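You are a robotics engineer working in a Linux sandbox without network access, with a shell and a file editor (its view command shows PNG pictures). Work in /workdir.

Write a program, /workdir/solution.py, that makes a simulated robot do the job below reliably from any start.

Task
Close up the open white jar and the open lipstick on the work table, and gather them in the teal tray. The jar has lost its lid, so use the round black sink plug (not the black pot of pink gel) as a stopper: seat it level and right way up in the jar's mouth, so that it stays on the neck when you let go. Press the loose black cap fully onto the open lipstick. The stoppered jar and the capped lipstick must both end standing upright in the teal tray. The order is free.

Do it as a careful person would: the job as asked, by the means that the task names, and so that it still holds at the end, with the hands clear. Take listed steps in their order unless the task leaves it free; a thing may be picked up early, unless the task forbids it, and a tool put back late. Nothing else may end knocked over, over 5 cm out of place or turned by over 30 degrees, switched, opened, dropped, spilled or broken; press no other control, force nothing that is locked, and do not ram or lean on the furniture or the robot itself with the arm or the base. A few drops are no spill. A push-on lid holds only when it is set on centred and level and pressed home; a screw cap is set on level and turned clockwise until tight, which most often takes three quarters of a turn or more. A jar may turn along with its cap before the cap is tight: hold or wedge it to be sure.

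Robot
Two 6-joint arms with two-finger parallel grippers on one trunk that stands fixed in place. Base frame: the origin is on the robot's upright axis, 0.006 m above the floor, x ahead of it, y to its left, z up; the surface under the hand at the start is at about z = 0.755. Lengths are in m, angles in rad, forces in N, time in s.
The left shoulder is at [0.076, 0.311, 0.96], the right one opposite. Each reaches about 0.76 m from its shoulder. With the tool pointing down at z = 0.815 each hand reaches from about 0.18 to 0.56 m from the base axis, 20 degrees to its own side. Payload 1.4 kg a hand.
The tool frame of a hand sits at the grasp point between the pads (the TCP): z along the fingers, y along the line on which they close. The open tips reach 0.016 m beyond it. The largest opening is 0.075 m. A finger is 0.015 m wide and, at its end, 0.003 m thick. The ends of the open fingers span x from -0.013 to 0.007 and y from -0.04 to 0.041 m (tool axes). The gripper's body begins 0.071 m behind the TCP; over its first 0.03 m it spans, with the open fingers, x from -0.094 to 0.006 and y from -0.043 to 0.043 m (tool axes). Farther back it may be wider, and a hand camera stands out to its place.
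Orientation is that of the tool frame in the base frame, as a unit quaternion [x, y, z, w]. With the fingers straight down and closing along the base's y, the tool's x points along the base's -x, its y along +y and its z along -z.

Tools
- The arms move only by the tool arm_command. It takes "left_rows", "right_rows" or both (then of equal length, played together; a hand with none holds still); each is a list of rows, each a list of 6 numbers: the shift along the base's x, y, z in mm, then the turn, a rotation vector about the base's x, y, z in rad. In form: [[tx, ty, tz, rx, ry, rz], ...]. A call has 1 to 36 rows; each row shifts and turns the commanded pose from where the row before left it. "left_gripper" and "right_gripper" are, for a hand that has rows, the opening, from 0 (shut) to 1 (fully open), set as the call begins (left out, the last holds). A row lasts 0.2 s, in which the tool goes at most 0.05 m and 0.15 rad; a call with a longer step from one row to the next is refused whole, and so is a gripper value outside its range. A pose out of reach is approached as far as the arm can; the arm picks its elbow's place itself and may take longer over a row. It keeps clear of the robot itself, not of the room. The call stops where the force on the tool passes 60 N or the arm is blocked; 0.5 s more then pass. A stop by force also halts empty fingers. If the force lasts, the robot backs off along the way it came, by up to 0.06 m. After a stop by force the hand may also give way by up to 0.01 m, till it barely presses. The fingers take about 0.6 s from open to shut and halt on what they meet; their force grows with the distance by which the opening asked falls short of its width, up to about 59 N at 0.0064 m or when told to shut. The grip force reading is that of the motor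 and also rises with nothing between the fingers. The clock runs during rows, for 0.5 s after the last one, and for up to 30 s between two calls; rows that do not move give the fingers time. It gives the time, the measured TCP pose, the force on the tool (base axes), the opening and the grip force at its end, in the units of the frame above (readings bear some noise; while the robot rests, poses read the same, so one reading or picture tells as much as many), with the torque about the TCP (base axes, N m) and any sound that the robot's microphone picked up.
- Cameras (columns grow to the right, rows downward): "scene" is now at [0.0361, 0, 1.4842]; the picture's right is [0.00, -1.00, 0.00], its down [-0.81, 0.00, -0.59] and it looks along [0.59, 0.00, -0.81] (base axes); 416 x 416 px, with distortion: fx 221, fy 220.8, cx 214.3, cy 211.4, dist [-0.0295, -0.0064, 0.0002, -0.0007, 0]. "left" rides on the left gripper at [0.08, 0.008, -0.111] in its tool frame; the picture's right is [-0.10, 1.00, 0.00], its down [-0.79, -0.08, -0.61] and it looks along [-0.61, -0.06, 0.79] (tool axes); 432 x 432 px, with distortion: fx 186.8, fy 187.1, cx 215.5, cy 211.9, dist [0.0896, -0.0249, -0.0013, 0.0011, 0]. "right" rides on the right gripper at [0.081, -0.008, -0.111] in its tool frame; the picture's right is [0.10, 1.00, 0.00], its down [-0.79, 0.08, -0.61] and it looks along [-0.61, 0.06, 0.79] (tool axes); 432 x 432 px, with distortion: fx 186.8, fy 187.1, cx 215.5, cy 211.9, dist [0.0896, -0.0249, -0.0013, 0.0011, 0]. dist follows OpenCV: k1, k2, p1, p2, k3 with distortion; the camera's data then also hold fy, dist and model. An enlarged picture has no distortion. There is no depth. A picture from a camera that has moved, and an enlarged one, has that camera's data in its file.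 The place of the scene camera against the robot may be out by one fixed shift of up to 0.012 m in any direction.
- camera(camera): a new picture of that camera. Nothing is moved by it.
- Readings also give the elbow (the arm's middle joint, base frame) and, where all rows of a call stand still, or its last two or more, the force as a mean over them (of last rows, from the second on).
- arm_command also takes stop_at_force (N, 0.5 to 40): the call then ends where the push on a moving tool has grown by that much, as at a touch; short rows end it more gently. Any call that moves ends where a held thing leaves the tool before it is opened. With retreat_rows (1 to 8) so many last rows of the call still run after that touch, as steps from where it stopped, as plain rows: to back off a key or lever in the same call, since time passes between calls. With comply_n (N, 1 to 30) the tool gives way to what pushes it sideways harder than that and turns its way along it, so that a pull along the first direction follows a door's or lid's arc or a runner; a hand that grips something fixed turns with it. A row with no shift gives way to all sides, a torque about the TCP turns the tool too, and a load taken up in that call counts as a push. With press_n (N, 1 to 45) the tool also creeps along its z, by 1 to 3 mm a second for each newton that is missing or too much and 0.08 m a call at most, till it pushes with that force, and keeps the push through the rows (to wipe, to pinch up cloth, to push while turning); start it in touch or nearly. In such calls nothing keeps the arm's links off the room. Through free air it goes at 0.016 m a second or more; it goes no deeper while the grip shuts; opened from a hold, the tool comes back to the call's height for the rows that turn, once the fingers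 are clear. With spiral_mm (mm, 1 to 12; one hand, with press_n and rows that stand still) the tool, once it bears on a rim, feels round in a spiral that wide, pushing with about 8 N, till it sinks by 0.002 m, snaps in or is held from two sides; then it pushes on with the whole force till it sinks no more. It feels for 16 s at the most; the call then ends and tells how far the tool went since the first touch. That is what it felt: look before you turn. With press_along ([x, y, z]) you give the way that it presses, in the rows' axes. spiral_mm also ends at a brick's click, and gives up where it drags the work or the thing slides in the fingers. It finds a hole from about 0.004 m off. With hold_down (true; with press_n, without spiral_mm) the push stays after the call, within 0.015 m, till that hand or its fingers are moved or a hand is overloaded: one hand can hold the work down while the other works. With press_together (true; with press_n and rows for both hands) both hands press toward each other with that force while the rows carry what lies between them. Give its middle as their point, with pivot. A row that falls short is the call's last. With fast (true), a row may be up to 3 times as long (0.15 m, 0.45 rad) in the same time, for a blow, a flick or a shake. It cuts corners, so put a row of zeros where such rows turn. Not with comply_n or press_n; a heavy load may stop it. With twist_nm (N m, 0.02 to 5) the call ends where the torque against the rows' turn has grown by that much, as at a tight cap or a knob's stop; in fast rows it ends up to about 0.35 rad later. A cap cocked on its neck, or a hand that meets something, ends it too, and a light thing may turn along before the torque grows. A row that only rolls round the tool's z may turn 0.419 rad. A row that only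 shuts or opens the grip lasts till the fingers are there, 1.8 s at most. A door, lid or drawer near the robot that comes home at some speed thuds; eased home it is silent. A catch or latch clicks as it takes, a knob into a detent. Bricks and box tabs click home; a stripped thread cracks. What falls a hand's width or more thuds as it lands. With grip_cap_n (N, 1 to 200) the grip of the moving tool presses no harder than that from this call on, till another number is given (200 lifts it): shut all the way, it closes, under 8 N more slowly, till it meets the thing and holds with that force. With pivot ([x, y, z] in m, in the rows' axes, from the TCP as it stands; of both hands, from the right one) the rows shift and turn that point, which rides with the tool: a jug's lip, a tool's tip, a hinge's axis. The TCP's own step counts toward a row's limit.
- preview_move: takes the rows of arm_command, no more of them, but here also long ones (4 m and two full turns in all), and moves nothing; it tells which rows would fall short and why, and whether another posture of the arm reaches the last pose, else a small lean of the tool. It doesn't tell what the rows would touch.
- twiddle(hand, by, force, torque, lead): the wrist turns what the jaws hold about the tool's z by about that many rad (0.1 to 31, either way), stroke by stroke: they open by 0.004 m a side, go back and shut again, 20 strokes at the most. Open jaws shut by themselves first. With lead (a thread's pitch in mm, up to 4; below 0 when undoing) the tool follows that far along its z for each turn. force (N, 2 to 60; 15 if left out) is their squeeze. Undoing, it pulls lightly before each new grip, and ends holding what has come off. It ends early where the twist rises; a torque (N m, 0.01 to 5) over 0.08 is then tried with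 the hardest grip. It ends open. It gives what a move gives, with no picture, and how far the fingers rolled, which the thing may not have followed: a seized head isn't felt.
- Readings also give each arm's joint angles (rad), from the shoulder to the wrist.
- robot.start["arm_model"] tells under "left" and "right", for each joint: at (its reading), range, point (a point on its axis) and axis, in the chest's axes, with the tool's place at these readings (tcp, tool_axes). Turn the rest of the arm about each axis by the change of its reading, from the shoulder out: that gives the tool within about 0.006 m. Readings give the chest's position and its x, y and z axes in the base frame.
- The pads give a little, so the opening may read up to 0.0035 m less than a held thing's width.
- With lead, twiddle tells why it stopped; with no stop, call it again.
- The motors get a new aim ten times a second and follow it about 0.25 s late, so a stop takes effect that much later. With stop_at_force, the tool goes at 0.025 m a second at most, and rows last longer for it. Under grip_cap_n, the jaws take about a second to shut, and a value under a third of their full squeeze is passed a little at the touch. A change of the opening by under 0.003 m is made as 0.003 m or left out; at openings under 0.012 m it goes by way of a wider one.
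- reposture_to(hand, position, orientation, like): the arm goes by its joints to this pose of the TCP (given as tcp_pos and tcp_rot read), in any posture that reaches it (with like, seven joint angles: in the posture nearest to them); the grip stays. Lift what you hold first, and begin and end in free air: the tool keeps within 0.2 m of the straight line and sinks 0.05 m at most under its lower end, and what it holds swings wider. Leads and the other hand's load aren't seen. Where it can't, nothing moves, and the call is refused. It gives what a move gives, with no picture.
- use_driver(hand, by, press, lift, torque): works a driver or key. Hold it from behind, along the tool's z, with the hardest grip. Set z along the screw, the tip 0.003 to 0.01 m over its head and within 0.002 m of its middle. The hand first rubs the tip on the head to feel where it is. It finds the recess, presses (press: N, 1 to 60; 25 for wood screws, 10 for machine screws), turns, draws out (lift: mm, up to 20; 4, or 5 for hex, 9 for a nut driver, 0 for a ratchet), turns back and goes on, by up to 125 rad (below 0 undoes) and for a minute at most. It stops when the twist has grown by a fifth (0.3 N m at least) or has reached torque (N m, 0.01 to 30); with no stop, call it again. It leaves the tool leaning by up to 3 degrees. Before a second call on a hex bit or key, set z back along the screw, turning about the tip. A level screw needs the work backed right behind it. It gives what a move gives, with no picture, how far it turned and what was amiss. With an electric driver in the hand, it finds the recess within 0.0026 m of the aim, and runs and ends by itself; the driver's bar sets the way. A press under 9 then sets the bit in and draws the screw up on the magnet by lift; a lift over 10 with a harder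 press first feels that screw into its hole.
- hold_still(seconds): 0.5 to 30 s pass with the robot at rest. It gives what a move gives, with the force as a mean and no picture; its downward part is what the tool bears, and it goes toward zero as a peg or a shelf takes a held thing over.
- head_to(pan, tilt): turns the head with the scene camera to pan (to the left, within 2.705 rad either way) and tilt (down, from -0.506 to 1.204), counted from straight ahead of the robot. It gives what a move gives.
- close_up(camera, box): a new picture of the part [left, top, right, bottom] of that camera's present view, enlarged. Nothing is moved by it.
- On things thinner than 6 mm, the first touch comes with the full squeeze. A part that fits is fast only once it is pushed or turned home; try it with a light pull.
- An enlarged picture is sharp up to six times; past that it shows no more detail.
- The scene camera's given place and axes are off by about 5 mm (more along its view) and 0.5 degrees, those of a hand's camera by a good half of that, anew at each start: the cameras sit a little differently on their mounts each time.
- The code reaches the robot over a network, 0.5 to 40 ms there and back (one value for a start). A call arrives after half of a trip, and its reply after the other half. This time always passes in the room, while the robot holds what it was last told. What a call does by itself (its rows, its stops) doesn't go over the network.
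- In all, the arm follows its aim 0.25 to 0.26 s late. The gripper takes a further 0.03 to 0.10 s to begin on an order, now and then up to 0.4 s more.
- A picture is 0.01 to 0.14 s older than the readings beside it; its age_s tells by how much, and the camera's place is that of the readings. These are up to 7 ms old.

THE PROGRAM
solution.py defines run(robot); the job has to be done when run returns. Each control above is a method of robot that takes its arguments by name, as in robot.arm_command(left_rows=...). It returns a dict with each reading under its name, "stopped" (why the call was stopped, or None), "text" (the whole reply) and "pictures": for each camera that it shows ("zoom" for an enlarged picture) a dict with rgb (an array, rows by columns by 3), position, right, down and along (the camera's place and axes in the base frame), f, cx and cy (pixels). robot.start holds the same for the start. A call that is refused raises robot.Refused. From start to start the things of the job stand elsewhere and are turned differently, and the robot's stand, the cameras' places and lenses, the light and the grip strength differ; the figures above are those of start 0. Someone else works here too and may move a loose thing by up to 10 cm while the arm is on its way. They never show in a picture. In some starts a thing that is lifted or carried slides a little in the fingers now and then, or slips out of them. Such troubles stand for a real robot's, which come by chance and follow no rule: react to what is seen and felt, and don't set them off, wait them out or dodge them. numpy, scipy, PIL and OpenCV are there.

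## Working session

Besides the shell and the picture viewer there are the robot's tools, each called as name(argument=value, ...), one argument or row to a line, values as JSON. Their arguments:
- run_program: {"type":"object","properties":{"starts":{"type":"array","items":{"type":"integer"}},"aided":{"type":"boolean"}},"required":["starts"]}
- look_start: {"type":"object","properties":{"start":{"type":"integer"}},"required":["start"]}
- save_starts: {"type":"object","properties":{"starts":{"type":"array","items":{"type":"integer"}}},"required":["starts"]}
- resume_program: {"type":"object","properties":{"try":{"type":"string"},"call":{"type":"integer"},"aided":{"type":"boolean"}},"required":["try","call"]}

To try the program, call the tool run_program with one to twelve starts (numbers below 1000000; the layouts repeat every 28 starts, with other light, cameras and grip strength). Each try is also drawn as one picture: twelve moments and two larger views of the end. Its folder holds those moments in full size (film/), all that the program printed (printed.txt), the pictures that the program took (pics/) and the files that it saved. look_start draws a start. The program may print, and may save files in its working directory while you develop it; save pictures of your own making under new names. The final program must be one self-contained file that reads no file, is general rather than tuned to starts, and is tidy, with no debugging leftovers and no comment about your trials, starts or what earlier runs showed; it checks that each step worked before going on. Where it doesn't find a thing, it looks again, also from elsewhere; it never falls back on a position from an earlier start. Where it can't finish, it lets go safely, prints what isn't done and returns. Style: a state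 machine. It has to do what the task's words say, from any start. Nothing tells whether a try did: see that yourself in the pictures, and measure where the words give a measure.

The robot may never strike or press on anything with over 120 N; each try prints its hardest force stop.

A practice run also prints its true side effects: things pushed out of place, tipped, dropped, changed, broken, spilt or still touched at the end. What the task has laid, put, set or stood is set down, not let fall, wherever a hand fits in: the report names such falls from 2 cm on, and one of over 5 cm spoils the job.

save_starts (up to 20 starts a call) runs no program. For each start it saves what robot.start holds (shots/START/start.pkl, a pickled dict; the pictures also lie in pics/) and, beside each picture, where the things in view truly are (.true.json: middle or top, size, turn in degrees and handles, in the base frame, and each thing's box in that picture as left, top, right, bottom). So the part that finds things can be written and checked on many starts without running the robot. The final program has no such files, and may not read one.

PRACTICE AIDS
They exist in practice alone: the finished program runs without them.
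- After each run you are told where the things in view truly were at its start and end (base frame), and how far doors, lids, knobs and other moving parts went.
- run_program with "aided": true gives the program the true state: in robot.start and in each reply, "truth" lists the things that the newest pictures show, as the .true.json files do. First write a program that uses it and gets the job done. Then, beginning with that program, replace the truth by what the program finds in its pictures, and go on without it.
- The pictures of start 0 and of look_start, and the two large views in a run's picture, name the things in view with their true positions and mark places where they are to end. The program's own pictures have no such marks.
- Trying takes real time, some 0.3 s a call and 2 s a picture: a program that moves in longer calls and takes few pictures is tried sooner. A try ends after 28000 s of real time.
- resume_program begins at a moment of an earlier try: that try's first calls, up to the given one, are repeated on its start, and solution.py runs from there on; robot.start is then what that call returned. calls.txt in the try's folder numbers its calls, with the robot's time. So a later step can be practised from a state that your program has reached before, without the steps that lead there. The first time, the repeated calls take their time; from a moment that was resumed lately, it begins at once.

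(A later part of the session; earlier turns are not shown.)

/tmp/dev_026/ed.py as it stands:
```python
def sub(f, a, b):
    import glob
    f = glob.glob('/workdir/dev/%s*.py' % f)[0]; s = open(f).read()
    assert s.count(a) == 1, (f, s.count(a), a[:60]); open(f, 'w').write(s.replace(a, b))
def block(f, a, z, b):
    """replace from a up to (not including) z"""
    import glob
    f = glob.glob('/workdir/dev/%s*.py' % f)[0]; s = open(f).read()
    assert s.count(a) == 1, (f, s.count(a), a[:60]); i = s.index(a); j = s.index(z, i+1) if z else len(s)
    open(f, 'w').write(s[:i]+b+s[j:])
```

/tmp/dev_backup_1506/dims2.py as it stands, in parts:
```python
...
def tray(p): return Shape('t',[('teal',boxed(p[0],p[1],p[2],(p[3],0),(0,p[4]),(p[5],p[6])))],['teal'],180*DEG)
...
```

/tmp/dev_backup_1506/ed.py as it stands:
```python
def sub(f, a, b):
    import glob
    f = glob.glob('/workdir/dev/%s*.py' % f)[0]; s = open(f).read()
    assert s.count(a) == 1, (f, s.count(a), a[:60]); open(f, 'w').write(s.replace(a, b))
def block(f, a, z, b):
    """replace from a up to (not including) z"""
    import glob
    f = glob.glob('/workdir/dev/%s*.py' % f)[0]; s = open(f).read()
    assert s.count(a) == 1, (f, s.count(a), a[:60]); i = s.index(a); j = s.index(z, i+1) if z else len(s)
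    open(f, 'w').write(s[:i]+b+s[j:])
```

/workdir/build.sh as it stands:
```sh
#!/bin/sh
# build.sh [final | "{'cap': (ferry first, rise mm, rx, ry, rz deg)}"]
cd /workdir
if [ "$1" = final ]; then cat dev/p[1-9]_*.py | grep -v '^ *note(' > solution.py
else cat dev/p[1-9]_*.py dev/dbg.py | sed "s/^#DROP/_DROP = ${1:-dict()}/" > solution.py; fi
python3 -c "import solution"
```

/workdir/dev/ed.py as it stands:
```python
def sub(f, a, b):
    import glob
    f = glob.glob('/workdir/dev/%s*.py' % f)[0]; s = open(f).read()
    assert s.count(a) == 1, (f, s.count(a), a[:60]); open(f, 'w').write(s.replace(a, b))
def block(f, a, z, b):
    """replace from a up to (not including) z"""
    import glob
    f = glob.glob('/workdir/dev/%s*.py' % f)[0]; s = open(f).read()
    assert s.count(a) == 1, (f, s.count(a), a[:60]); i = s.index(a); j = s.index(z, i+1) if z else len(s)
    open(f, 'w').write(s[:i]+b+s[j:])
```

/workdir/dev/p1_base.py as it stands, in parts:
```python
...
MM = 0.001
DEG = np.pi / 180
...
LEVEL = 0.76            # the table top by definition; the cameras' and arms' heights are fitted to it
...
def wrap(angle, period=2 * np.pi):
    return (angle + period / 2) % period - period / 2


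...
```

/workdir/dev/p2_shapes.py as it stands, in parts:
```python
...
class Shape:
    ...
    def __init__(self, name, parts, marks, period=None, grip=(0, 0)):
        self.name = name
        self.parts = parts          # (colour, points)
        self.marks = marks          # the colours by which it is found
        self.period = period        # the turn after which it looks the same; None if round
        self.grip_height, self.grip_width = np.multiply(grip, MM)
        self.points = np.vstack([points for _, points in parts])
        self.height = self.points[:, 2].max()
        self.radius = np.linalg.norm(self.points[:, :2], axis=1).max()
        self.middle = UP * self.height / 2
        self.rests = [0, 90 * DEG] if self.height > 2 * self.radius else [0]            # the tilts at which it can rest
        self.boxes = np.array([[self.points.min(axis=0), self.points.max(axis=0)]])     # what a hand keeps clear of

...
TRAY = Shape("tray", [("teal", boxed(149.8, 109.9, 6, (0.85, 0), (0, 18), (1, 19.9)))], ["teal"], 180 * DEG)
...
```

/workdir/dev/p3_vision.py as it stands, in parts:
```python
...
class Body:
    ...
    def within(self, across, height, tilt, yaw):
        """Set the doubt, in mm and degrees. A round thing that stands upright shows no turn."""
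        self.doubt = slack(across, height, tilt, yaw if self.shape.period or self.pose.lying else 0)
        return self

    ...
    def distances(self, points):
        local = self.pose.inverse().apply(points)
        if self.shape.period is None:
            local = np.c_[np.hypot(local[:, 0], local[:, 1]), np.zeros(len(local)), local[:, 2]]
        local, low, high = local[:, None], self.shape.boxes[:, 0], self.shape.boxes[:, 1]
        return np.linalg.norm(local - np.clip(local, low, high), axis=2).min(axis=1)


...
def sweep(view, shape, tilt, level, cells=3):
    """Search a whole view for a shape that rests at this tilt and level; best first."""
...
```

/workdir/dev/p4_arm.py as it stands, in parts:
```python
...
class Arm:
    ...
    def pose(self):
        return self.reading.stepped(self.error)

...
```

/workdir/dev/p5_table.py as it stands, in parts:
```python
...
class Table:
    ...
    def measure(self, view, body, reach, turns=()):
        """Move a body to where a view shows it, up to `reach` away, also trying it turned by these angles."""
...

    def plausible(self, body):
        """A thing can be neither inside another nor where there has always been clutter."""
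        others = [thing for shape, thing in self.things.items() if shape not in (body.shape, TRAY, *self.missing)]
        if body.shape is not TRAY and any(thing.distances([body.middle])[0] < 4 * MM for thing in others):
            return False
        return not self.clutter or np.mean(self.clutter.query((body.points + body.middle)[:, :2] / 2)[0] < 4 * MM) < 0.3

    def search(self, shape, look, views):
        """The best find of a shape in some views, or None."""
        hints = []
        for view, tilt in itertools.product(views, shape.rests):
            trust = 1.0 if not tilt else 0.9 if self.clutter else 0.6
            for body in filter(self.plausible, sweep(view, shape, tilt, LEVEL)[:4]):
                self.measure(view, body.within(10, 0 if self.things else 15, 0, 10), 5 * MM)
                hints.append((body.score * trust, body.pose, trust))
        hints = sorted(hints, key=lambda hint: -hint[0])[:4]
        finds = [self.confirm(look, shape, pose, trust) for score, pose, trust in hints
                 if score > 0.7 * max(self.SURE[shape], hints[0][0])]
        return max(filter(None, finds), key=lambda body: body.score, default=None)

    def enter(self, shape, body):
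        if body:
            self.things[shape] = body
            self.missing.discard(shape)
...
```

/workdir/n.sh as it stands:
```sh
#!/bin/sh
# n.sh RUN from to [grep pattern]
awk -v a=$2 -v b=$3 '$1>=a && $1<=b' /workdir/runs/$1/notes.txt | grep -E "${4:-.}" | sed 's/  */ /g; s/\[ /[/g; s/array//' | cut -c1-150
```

View /tmp/m.png

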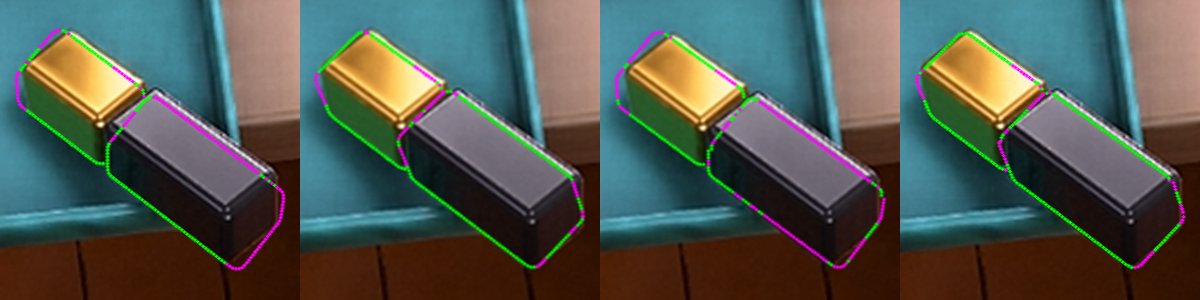

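```bash
cd /workdir && python3 - <<'E'
import sys; sys.path.insert(0,'dev')
from ed import *
block('p5','    def plausible','        hints = sorted(hints','''    def plausible(self, body):
        """A thing cannot be inside another. Only at the tray's wall can it lean, or be where there was clutter."""
        others = [thing for shape, thing in self.things.items() if shape not in (body.shape, TRAY, *self.missing)]
        if body.shape is not TRAY:
            if any(thing.distances([body.middle])[0] < 4 * MM for thing in others):
                return False
            if TRAY in self.things and self.things[TRAY].distances([body.middle])[0] < body.shape.height / 2:
                return True
        if abs(wrap(body.pose.tilt, 90 * DEG)) > 5 * DEG:
            return False
        return not self.clutter or np.mean(self.clutter.query((body.points + body.middle)[:, :2] / 2)[0] < 4 * MM) < 0.3

    def search(self, shape, look, views):
        """The best find of a shape in some views, or None. A tall thing may have fallen over, even against the tray."""
        trusts = {0: 1.0}
        if shape.height > 2 * shape.radius:
            trusts.update({90: 0.9, 74: 0.85, 106: 0.85} if self.clutter else {90: 0.6})
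        hints = []
        for view, (tilt, trust) in itertools.product(views, trusts.items()):
            for body in filter(self.plausible, sweep(view, shape, tilt * DEG, LEVEL)[:4]):
                self.measure(view, body.within(10, 0 if self.things else 15, 0, 10), 5 * MM)
                hints.append((body.score * trust, body.pose, trust))
''')
sub('p2','''        self.rests = [0, 90 * DEG] if self.height > 2 * self.radius else [0]            # the tilts at which it can rest
''','')
E
grep -n "rests" dev/p*_*.py; ./build.sh "{'capped lipstick': (1, -10, -40, 0, 0)}"
```

```text
dev/p2_shapes.py:39:        """Poses in which it rests on z = 0 at this tilt, with its middle above the origin."""
dev/p3_vision.py:346:    """Search a whole view for a shape that rests at this tilt and level; best first."""
```

run_program(
  starts=[1111,1117,1102],
  aided=true,
)

```text
start 1111: the program ran to its end; ended at 683 s after 647 calls; force stops 0; side effects: tray lipstick tipped; picture: runs/047_start1111/film.png
truly, at the start (base frame, m): lipstick middle [0.449, 0.192, 0.784], turned -68.0 degrees; nail remover jar middle [0.482, -0.065, 0.791], turned 4.0 degrees; teal sorting tray top [0.335, 0.06, 0.754], turned -95.0 degrees; plug middle [0.314, -0.181, 0.764], turned -164.0 degrees; sorting tray middle [0.335, 0.06, 0.761], turned -95.0 degrees; painted tip bar middle [0.514, 0.389, 0.76], turned 90.0 degrees; lipstick cap middle [0.394, 0.195, 0.773], turned 96.0 degrees; settled polish bottle middle [0.57, -0.047, 0.788], turned -84.0 degrees; settled polish bottle middle [0.576, -0.097, 0.788], turned -84.0 degrees; settled polish bottle middle [0.581, -0.147, 0.788], turned -84.0 degrees; painted tip bar middle [0.558, 0.394, 0.76],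 turned 93.0 degrees; filled resin mould middle [0.571, 0.043, 0.758], turned 104.0 degrees; bare tip bar middle [0.526, 0.275, 0.76], turned 96.0 degrees; used tip bar middle [0.538, 0.16, 0.76], turned 102.0 degrees; badge blank middle [0.597, -0.205, 0.755], turned -84.0 degrees; gel pot middle [0.615, 0.43, 0.762], turned 96.0 degrees
truly, at the end (base frame, m): lipstick middle [0.296, 0.074, 0.765], turned -18.0 degrees; nail remover jar middle [0.321, 0.017, 0.795], turned 60.0 degrees; teal sorting tray top [0.32, 0.044, 0.754], turned -92.0 degrees; plug middle [0.319, 0.016, 0.848], turned -138.0 degrees; painted tip bar middle [0.514, 0.389, 0.76], turned 90.0 degrees; painted tip bar middle [0.558, 0.394, 0.76], turned 93.0 degrees; bare tip bar middle [0.526, 0.275, 0.76], turned 96.0 degrees; lipstick cap middle [0.302, 0.093, 0.765], turned -18.0 degrees
truly, parts that move: electric nail file switch slides from 0 (shut) to 12 (open) mm: 0 at the start, 0 to 0 on the way, 0 at the end; remover tin lid turns from 0 (shut) to 105 (open) degrees: -0 at the start, -0 to -0 on the way, -0 at the end
[151] carry: the capped lipstick slipped out of the fingers
[173] approach: the capped lipstick is not where it was
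[192] approach: the capped lipstick is not where it was
[349] approach: cannot get the fingers around the capped lipstick
[416] approach: the left arm was stopped: stopped in row 1 (left hand): the arm was blocked (hand on something outside); the commanded pose is now the measured one
[460] choose: cannot find the plug; cannot find the capped lipstick
[476] approach: the capped lipstick is not where it was
[524] approach: the left arm was stopped: stopped in row 1 (left hand): the arm was blocked (hand on something outside); the commanded pose is now the measured one
[600] approach: cannot get the fingers around the capped lipstick
[647] not done: the capped lipstick is not upright in the tray
[647] not done: the jar is not upright in the tray
[647] not done: the plug is not seated on the jar
cpu 272 {'lip': (296, 74, 765, -18, 90), 'jar': (321, 17, 795, 60, 0), 'plug': (319, 16, 848, -138, 0), 'tray': (320, 44, 761, -92, 0), 'cap': (302, 93, 765, -18, 90)}

start 1117: the program ran to its end; ended at 528 s after 675 calls; force stops 0; side effects: tray lipstick tipped; picture: runs/047_start1117/film.png
truly, at the start (base frame, m): lipstick middle [0.44, 0.139, 0.787], turned 2.0 degrees; nail remover jar middle [0.506, -0.12, 0.794], turned 112.0 degrees; teal sorting tray top [0.367, -0.05, 0.758], turned -92.0 degrees; plug middle [0.445, -0.227, 0.768], turned 95.0 degrees; sorting tray middle [0.367, -0.05, 0.764], turned -92.0 degrees; settled polish bottle middle [0.608, -0.168, 0.791], turned -96.0 degrees; settled polish bottle middle [0.603, -0.218, 0.791], turned -96.0 degrees; lipstick cap middle [0.485, 0.105, 0.776], turned 84.0 degrees; settled polish bottle middle [0.598, -0.268, 0.791], turned -96.0 degrees; filled resin mould middle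 [0.627, -0.08, 0.761], turned 92.0 degrees; used tip bar middle [0.619, 0.041, 0.763], turned 90.0 degrees; painted tip bar middle [0.642, 0.27, 0.763], turned 78.0 degrees; badge blank middle [0.594, -0.403, 0.758], turned -96.0 degrees
truly, at the end (base frame, m): lipstick middle [0.357, -0.013, 0.768], turned 41.0 degrees; nail remover jar middle [0.365, -0.09, 0.798], turned 139.0 degrees; teal sorting tray top [0.368, -0.048, 0.758], turned -92.0 degrees; plug middle [0.365, -0.092, 0.852], turned 118.0 degrees; badge blank middle [0.587, -0.478, 0.758], turned -96.0 degrees
truly, parts that move: electric nail file switch slides from 0 (shut) to 12 (open) mm: 0 at the start, 0 to 0 on the way, 0 at the end; remover tin lid turns from 0 (shut) to 105 (open) degrees: -0 at the start, -0 to -0 on the way, -0 at the end
[282] carry: the capped lipstick slipped out of the fingers
[300] approach: the capped lipstick is not where it was
[313] approach: the capped lipstick has been moved
[443] approach: the capped lipstick is not where it was
[456] approach: the capped lipstick has been moved
[473] approach: the capped lipstick is not where it was
[600] approach: the capped lipstick is not where it was
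[615] approach: the capped lipstick is not where it was
[628] approach: the capped lipstick has been moved
[651] approach: the capped lipstick is not where it was
[666] approach: the capped lipstick is not where it was
[675] not done: the capped lipstick is not upright in the tray
cpu 61 {'lip': (357, -13, 768, 41, 90), 'jar': (365, -90, 798, 139, 0), 'plug': (365, -92, 852, 118, 0), 'tray': (368, -48, 764, -92, 0), 'cap': (344, 2, 768, 71, 90)}

start 1102: the program ran to its end; ended at 347 s after 350 calls; force stops 0; side effects: tray lipstick tipped; tray lipstick was dropped, not set down; picture: runs/047_start1102/film.png
truly, at the start (base frame, m): lipstick middle [0.498, 0.168, 0.796], turned -41.0 degrees; nail remover jar middle [0.508, -0.102, 0.803], turned -97.0 degrees; teal sorting tray top [0.374, -0.019, 0.767], turned 124.0 degrees; plug middle [0.34, -0.168, 0.777], turned -127.0 degrees; sorting tray middle [0.374, -0.019, 0.773], turned 124.0 degrees; settled polish bottle middle [0.605, -0.136, 0.8], turned -91.0 degrees; settled polish bottle middle [0.604, -0.186, 0.8], turned -91.0 degrees; settled polish bottle middle [0.604, -0.236, 0.8], turned -91.0 degrees; lipstick cap middle [0.458, 0.126, 0.785], turned 89.0 degrees; filled resin mould middle [0.616, -0.046, 0.77], turned 97.0 degrees; painted tip bar middle [0.599, 0.304, 0.772], turned 83.0 degrees; used tip bar middle [0.597, 0.074, 0.772], turned 95.0 degrees
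truly, at the end (base frame, m): lipstick middle [0.334, 0.016, 0.787], turned -56.0 degrees; nail remover jar middle [0.388, -0.04, 0.807], turned -115.0 degrees; teal sorting tray top [0.374, -0.019, 0.767], turned 124.0 degrees; plug middle [0.388, -0.041, 0.861], turned -122.0 degrees; badge blank middle [0.612, -0.446, 0.767], turned -91.0 degrees
truly, parts that move: electric nail file switch slides from 0 (shut) to 12 (open) mm: 0 at the start, 0 to 0 on the way, 0 at the end; remover tin lid turns from 0 (shut) to 105 (open) degrees: -0 at the start, -0 to -0 on the way, -0 at the end
[208] carry: the capped lipstick slipped out of the fingers
[334] choose: no arm can stand the capped lipstick up
[338] choose: no arm can stand the capped lipstick up
[342] choose: no arm can stand the capped lipstick up
[346] choose: no arm can stand the capped lipstick up
[350] not done: the capped lipstick is not upright in the tray
cpu 164 {'lip': (334, 16, 787, -56, 72), 'jar': (388, -40, 807, -115, 0), 'plug': (388, -41, 861, -122, 0), 'tray': (374, -19, 773, 124, 0), 'cap': (328, 33, 793, 20, 72)}
```

```bash
cd /workdir && ./n.sh 047_start1117 275 315 'ERRAND|PRINT|confirm capped|true|sight' | cut -c1-130;  ./n.sh 047_start1111 146 200 'ERRAND|PRINT|confirm capped|true|sight' | cut -c1-130; ./n.sh 047_start1111 322 420 'ERRAND|PRINT|true|sight' | cut -c1-130;  ./n.sh 047_start1102 204 230 'ERRAND|PRINT|confirm capped|true' | cut -c1-130
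```

```text
276 true lip 442 139 830 y1 t1 | cap 442 139 849 y91 t1
277 true lip 375 4 839 y-50 t5 | cap 376 5 858 y41 t5
278 true lip 376 2 833 y-50 t5 | cap 377 4 852 y41 t5
279 true lip 380 -28 835 y-38 t45 | cap 380 -14 849 y33 t45
280 true lip 355 -19 768 y36 t90 | cap 343 -3 768 y-25 t90 | tray 367 -49 764 y-91 t0
282 PRINT carry: the capped lipstick slipped out of the fingers
293 confirm capped m0.66 s0.79 (([377.1, -36.1, 769.8]), 126, 90)
294 confirm capped m0.62 s0.76 (([377. , -35.1, 768.5]), 132, 74)
295 confirm capped m0.67 s0.81 (([377.1, -36.1, 769.8]), 126, 90)
296 confirm capped m0.61 s0.74 (([376.8, -34.9, 768.5]), 132, 74)
296 ERRAND capped lipstick to table6 left [(-54, 45, -3), (-90, -39, 27)]
300 sight FAILED capped m0.03 s0.39
300 PRINT approach: the capped lipstick is not where it was
306 confirm capped m0.66 s0.80 (([377.1, -36.1, 769.8]), 126, 90)
309 ERRAND capped lipstick to table6 left [(-54, 45, -3), (-90, -39, 27)]
313 sight FAILED capped m0.30 s0.58
313 PRINT approach: the capped lipstick has been moved
146 true lip 342 107 829 y-128 t2 | cap 342 107 849 y57 t2
147 true lip 342 105 825 y-129 t2 | cap 342 106 845 y57 t2
148 true lip 342 83 834 y-138 t42 | cap 342 96 848 y48 t42
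149 true lip 314 85 765 y-10 t90 | cap 317 104 765 y-10 t90 | tray 333 61 761 y-94 t0
151 PRINT carry: the capped lipstick slipped out of the fingers
162 confirm capped m0.68 s0.51 (([317.4, 54.6, 769.8]), 81, 90)
163 confirm capped m0.69 s0.47 None
164 confirm capped m0.72 s0.51 (([315.3, 55.4, 768.5]), 85, 74)
165 confirm capped m0.72 s0.51 (([315.3, 55.4, 768.5]), 85, 74)
165 ERRAND capped lipstick to table0 left [(-95, 45, 1), (-75, -29, 27)]
169 sight left capped m0.35 s0.70 err [-0.3 10. 16.3 -1.1 -0.3 6.1] d [-7.6 7. 7.8 -0.6 -1.3 6. ]
171 sight left capped m0.91 s0.62 err [1.7 9.3 13.2 0.2 -0.4 5.4] d [2.1 -0.7 -3.1 1.4 -0.1 -0.8]
173 sight FAILED capped m0.03 s0.61
173 PRINT approach: the capped lipstick is not where it was
179 confirm capped m0.72 s0.53 (([315.3, 55.3, 768.5]), 85, 74)
182 ERRAND capped lipstick to table0 left [(-95, 45, 1), (-75, -29, 27)]
186 sight left capped m0.91 s0.66 err [-0.2 11.6 19. -0.2 -0. 5.5] d [-7.4 8.6 10.5 0.3 -1. 5.4]
189 sight left capped m0.91 s0.76 err [2.4 9.3 12.5 0.7 -0.2 5.4] d [2.5 -2.3 -6.5 0.9 -0.2 -0.1]
192 sight FAILED capped m0.00 s0.71
192 PRINT approach: the capped lipstick is not where it was
322 ERRAND capped lipstick to table6 left [(75, -36, -2), (-15, 48, 26)]
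326 sight left capped m0.79 s0.95 err [8.9 4.1 8.7 0.3 -0.4 2.5] d [1.6 1.1 0.2 0.8 -1.4 2.4]
329 sight left capped m0.80 s0.97 err [10.7 4.9 7.2 0.4 -0.3 3.1] d [1.8 0.7 -1.5 0.1 0.1 0.6]
330 true lip 311 93 765 y-16 t90 | jar 330 37 795 y61 t0 | plug 329 36 848 y-137 t0 | cap 316 111 765 y-16 t90 | tray 333 62 761 y
331 true lip 310 92 765 y-16 t90 | jar 330 36 795 y61 t0 | plug 328 35 848 y-137 t0 | cap 315 111 765 y-16 t90 | tray 332 61 761 y
332 true jar 329 36 795 y62 t0 | cap 315 111 765 y-15 t90
333 true lip 309 92 765 y-16 t90
334 sight left capped m0.79 s0.93 err [14.2 6.5 8.4 0.3 -0.3 2.7] d [3.6 1.6 1.1 -0.1 0. -0.4]
335 true lip 307 91 765 y-15 t90 | jar 328 35 795 y62 t0 | plug 326 34 848 y-136 t0 | cap 312 110 765 y-14 t90 | tray 330 60 761 y
336 true lip 306 90 765 y-15 t90 | jar 327 35 795 y63 t0 | cap 311 109 765 y-12 t90 | tray 329 59 761 y-93 t0
337 true lip 305 89 765 y-15 t90 | jar 326 34 795 y63 t0 | plug 325 33 848 y-136 t0 | cap 310 108 765 y-12 t90 | tray 328 58 761 y
338 sight left capped m0.80 s0.88 err [18.5 9.8 9.9 0.2 -0.3 2. ] d [4.3 3.3 1.6 -0.1 0. -0.7]
339 true lip 301 84 765 y-15 t90 | jar 322 29 795 y63 t0 | plug 321 28 848 y-136 t0 | cap 305 103 765 y-11 t90 | tray 324 54 761 y
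340 true cap 305 103 765 y-10 t90
341 true plug 320 28 848 y-135 t0
342 sight left capped m0.78 s0.87 err [23.7 13.9 11.2 0.1 -0.2 1.6] d [5.2 4.1 1.2 -0.1 0. -0.4]
343 true lip 299 81 765 y-15 t90 | jar 321 26 795 y64 t0 | plug 320 25 848 y-135 t0 | cap 304 100 765 y-8 t90 | tray 323 51 761 y-
344 true lip 299 80 765 y-15 t90 | jar 321 25 795 y64 t0 | cap 304 99 765 y-8 t90 | tray 323 50 761 y-92 t0
345 true lip 298 79 765 y-15 t90 | jar 320 24 795 y64 t0 | plug 319 23 848 y-135 t0 | cap 303 98 765 y-7 t90 | tray 322 49 761 y-9
346 sight left capped m0.76 s0.91 err [28.7 18.8 14. -0. -0.2 1. ] d [5. 4.8 2.8 -0.1 0. -0.6]
347 true lip 297 73 765 y-15 t90 | jar 319 18 795 y64 t0 | plug 317 18 848 y-135 t0 | cap 301 92 765 y-6 t90 | tray 320 43 761 y-9
348 true plug 317 17 848 y-135 t0
349 true plug 317 17 848 y-134 t0 | cap 301 92 765 y-5 t90
349 PRINT approach: cannot get the fingers around the capped lipstick
350 true lip 296 73 765 y-15 t90 | cap 300 91 765 y-5 t90
351 true lip 296 72 765 y-15 t90 | jar 319 17 795 y64 t0 | cap 301 91 765 y-5 t90 | tray 320 42 761 y-91 t0
352 true lip 285 93 765 y-16 t90 | jar 307 38 795 y64 t0 | plug 306 37 849 y-135 t0 | cap 290 112 765 y-7 t90 | tray 309 63 761 y-
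353 true lip 275 117 765 y-15 t90 | jar 295 62 795 y62 t0 | plug 294 61 848 y-136 t0 | cap 280 136 765 y-15 t90 | tray 297 87 761 
381 sight left tray m0.68 s0.94 err [3. 8. 5.6 -2.3 0.7 1.7] d [-4.2 5. -2.8 -1.7 -0.2 1.5]
388 sight right tray m0.90 s0.98 err [4.8 -8.3 22.2 0.1 1.2 -2. ] d [-4. -0.4 19.5 1.4 -0.4 -0.5]
392 ERRAND capped lipstick to table6 left [(76, -36, -3), (-15, 48, 26)]
396 sight left capped m0.79 s0.72 err [11.6 3. 8.5 1. 1.2 1.8] d [4.3 -0. 0. 1.6 0.2 1.6]
398 sight left capped m0.68 s0.84 err [11.8 2.9 8.4 1.1 1.3 2.2] d [0.2 -0.1 -0.1 0.1 0.2 0.5]
399 true lip 274 116 765 y-15 t90 | jar 295 61 795 y63 t0 | plug 294 60 848 y-136 t0 | cap 279 135 765 y-15 t90 | tray 297 85 761 
400 true lip 274 114 765 y-15 t90 | jar 295 58 795 y63 t0 | plug 294 57 848 y-136 t0 | cap 279 132 765 y-15 t90 | tray 297 83 761 
401 true cap 279 132 765 y-14 t90
402 true lip 274 113 765 y-15 t90 | plug 293 57 848 y-136 t0
403 sight left capped m0.62 s0.91 err [11.9 8. 10.4 1. 1.4 3.6] d [0.1 5.1 2. -0.2 0.1 1.3]
404 true lip 273 108 765 y-16 t90 | jar 293 52 795 y62 t0 | plug 292 51 848 y-137 t0 | cap 279 126 765 y-14 t90 | tray 296 77 761 
405 true lip 274 107 765 y-16 t90 | jar 293 51 795 y62 t0 | plug 292 50 848 y-137 t0 | cap 279 125 765 y-13 t90 | tray 296 76 761 
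406 true lip 274 106 765 y-16 t90 | tray 296 75 761 y-94 t0
407 sight left capped m0.62 s0.91 err [12.9 15.1 11.8 0.8 1.4 4.5] d [0.9 7. 1.4 -0.1 0.1 0.9]
408 true lip 274 99 765 y-17 t90 | jar 293 44 795 y61 t0 | plug 292 43 848 y-137 t0 | cap 279 118 765 y-13 t90 | tray 296 68 761 y
409 true jar 293 43 795 y61 t0 | plug 292 42 848 y-137 t0 | cap 279 117 765 y-12 t90
410 true lip 274 98 765 y-17 t90 | jar 293 43 795 y62 t0 | tray 296 67 761 y-94 t0
411 sight left capped m0.60 s0.89 err [13.5 22.6 14.2 0.7 1.5 4.9] d [0.6 7.6 2.3 -0.1 0.1 0.4]
412 true lip 274 90 765 y-17 t90 | jar 293 34 795 y61 t0 | plug 291 33 848 y-138 t0 | cap 279 108 765 y-13 t90 | tray 296 58 761 y
413 true lip 274 89 765 y-18 t90 | jar 293 33 795 y61 t0 | plug 292 33 848 y-138 t0 | cap 279 108 765 y-12 t90 | tray 296 58 761 y
414 true lip 274 88 765 y-18 t90 | plug 292 32 848 y-138 t0 | cap 280 107 765 y-12 t90 | tray 296 57 761 y-94 t0
415 sight left capped m0.55 s0.90 err [14.5 31.8 17.3 0.6 1.6 5.3] d [1. 9.2 3.2 -0.1 0.1 0.5]
416 true lip 275 76 765 y-17 t90 | jar 293 20 795 y61 t0 | plug 292 19 848 y-138 t0 | cap 280 95 765 y-17 t90 | tray 296 45 761 y-
416 PRINT approach: the left arm was stopped: stopped in row 1 (left hand): the arm was blocked (hand on something outside); the c
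417 true lip 274 76 765 y-17 t90 | cap 279 95 765 y-17 t90 | tray 295 45 761 y-95 t0
418 true lip 275 76 765 y-18 t90 | jar 294 20 795 y61 t0 | cap 281 94 765 y-18 t90 | tray 297 44 761 y-95 t0
419 true lip 276 77 765 y-18 t90 | jar 294 21 795 y60 t0 | plug 293 20 848 y-139 t0 | cap 282 95 765 y-19 t90 | tray 297 45 761 y-
204 true lip 359 23 836 y-54 t1 | cap 358 23 855 y36 t1
205 true lip 361 -2 842 y-45 t40 | cap 360 10 857 y31 t40
206 true lip 334 16 787 y-56 t72 | cap 328 33 793 y20 t72
208 PRINT carry: the capped lipstick slipped out of the fingers
219 confirm capped m0.74 s0.84 (([330.6, -26.5, 768.5]), 108, 74)
220 confirm capped m0.69 s0.75 (([329.7, -28.3, 769.8]), 101, 90)
221 confirm capped m0.61 s0.68 (([322. , -27.4, 789.2]), 95, 106)
221 ERRAND jar to tray right [(30, 22, 27), (19, 22, 18)]
```

```bash
cd /workdir && ls && wc -l dev/p*.py && cat build.sh
```

```text
build.sh
dev
n.sh
pics
runs
shots
solution.py
start0
v
  104 dev/p1_base.py
   88 dev/p2_shapes.py
  360 dev/p3_vision.py
  186 dev/p4_arm.py
  329 dev/p5_table.py
  458 dev/p6_job.py
   14 dev/pairds.py
   34 dev/pairev.py
   22 dev/plot.py
   12 dev/plugq.py
    4 dev/prcmp.py
 1611 total
#!/bin/sh
# build.sh [final | "{'cap': (ferry first, rise mm, rx, ry, rz deg)}"]
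cd /workdir
if [ "$1" = final ]; then cat dev/p[1-9]_*.py | grep -v '^ *note(' > solution.py
else cat dev/p[1-9]_*.py dev/dbg.py | sed "s/^#DROP/_DROP = ${1:-dict()}/" > solution.py; fi
python3 -c "import solution"
```

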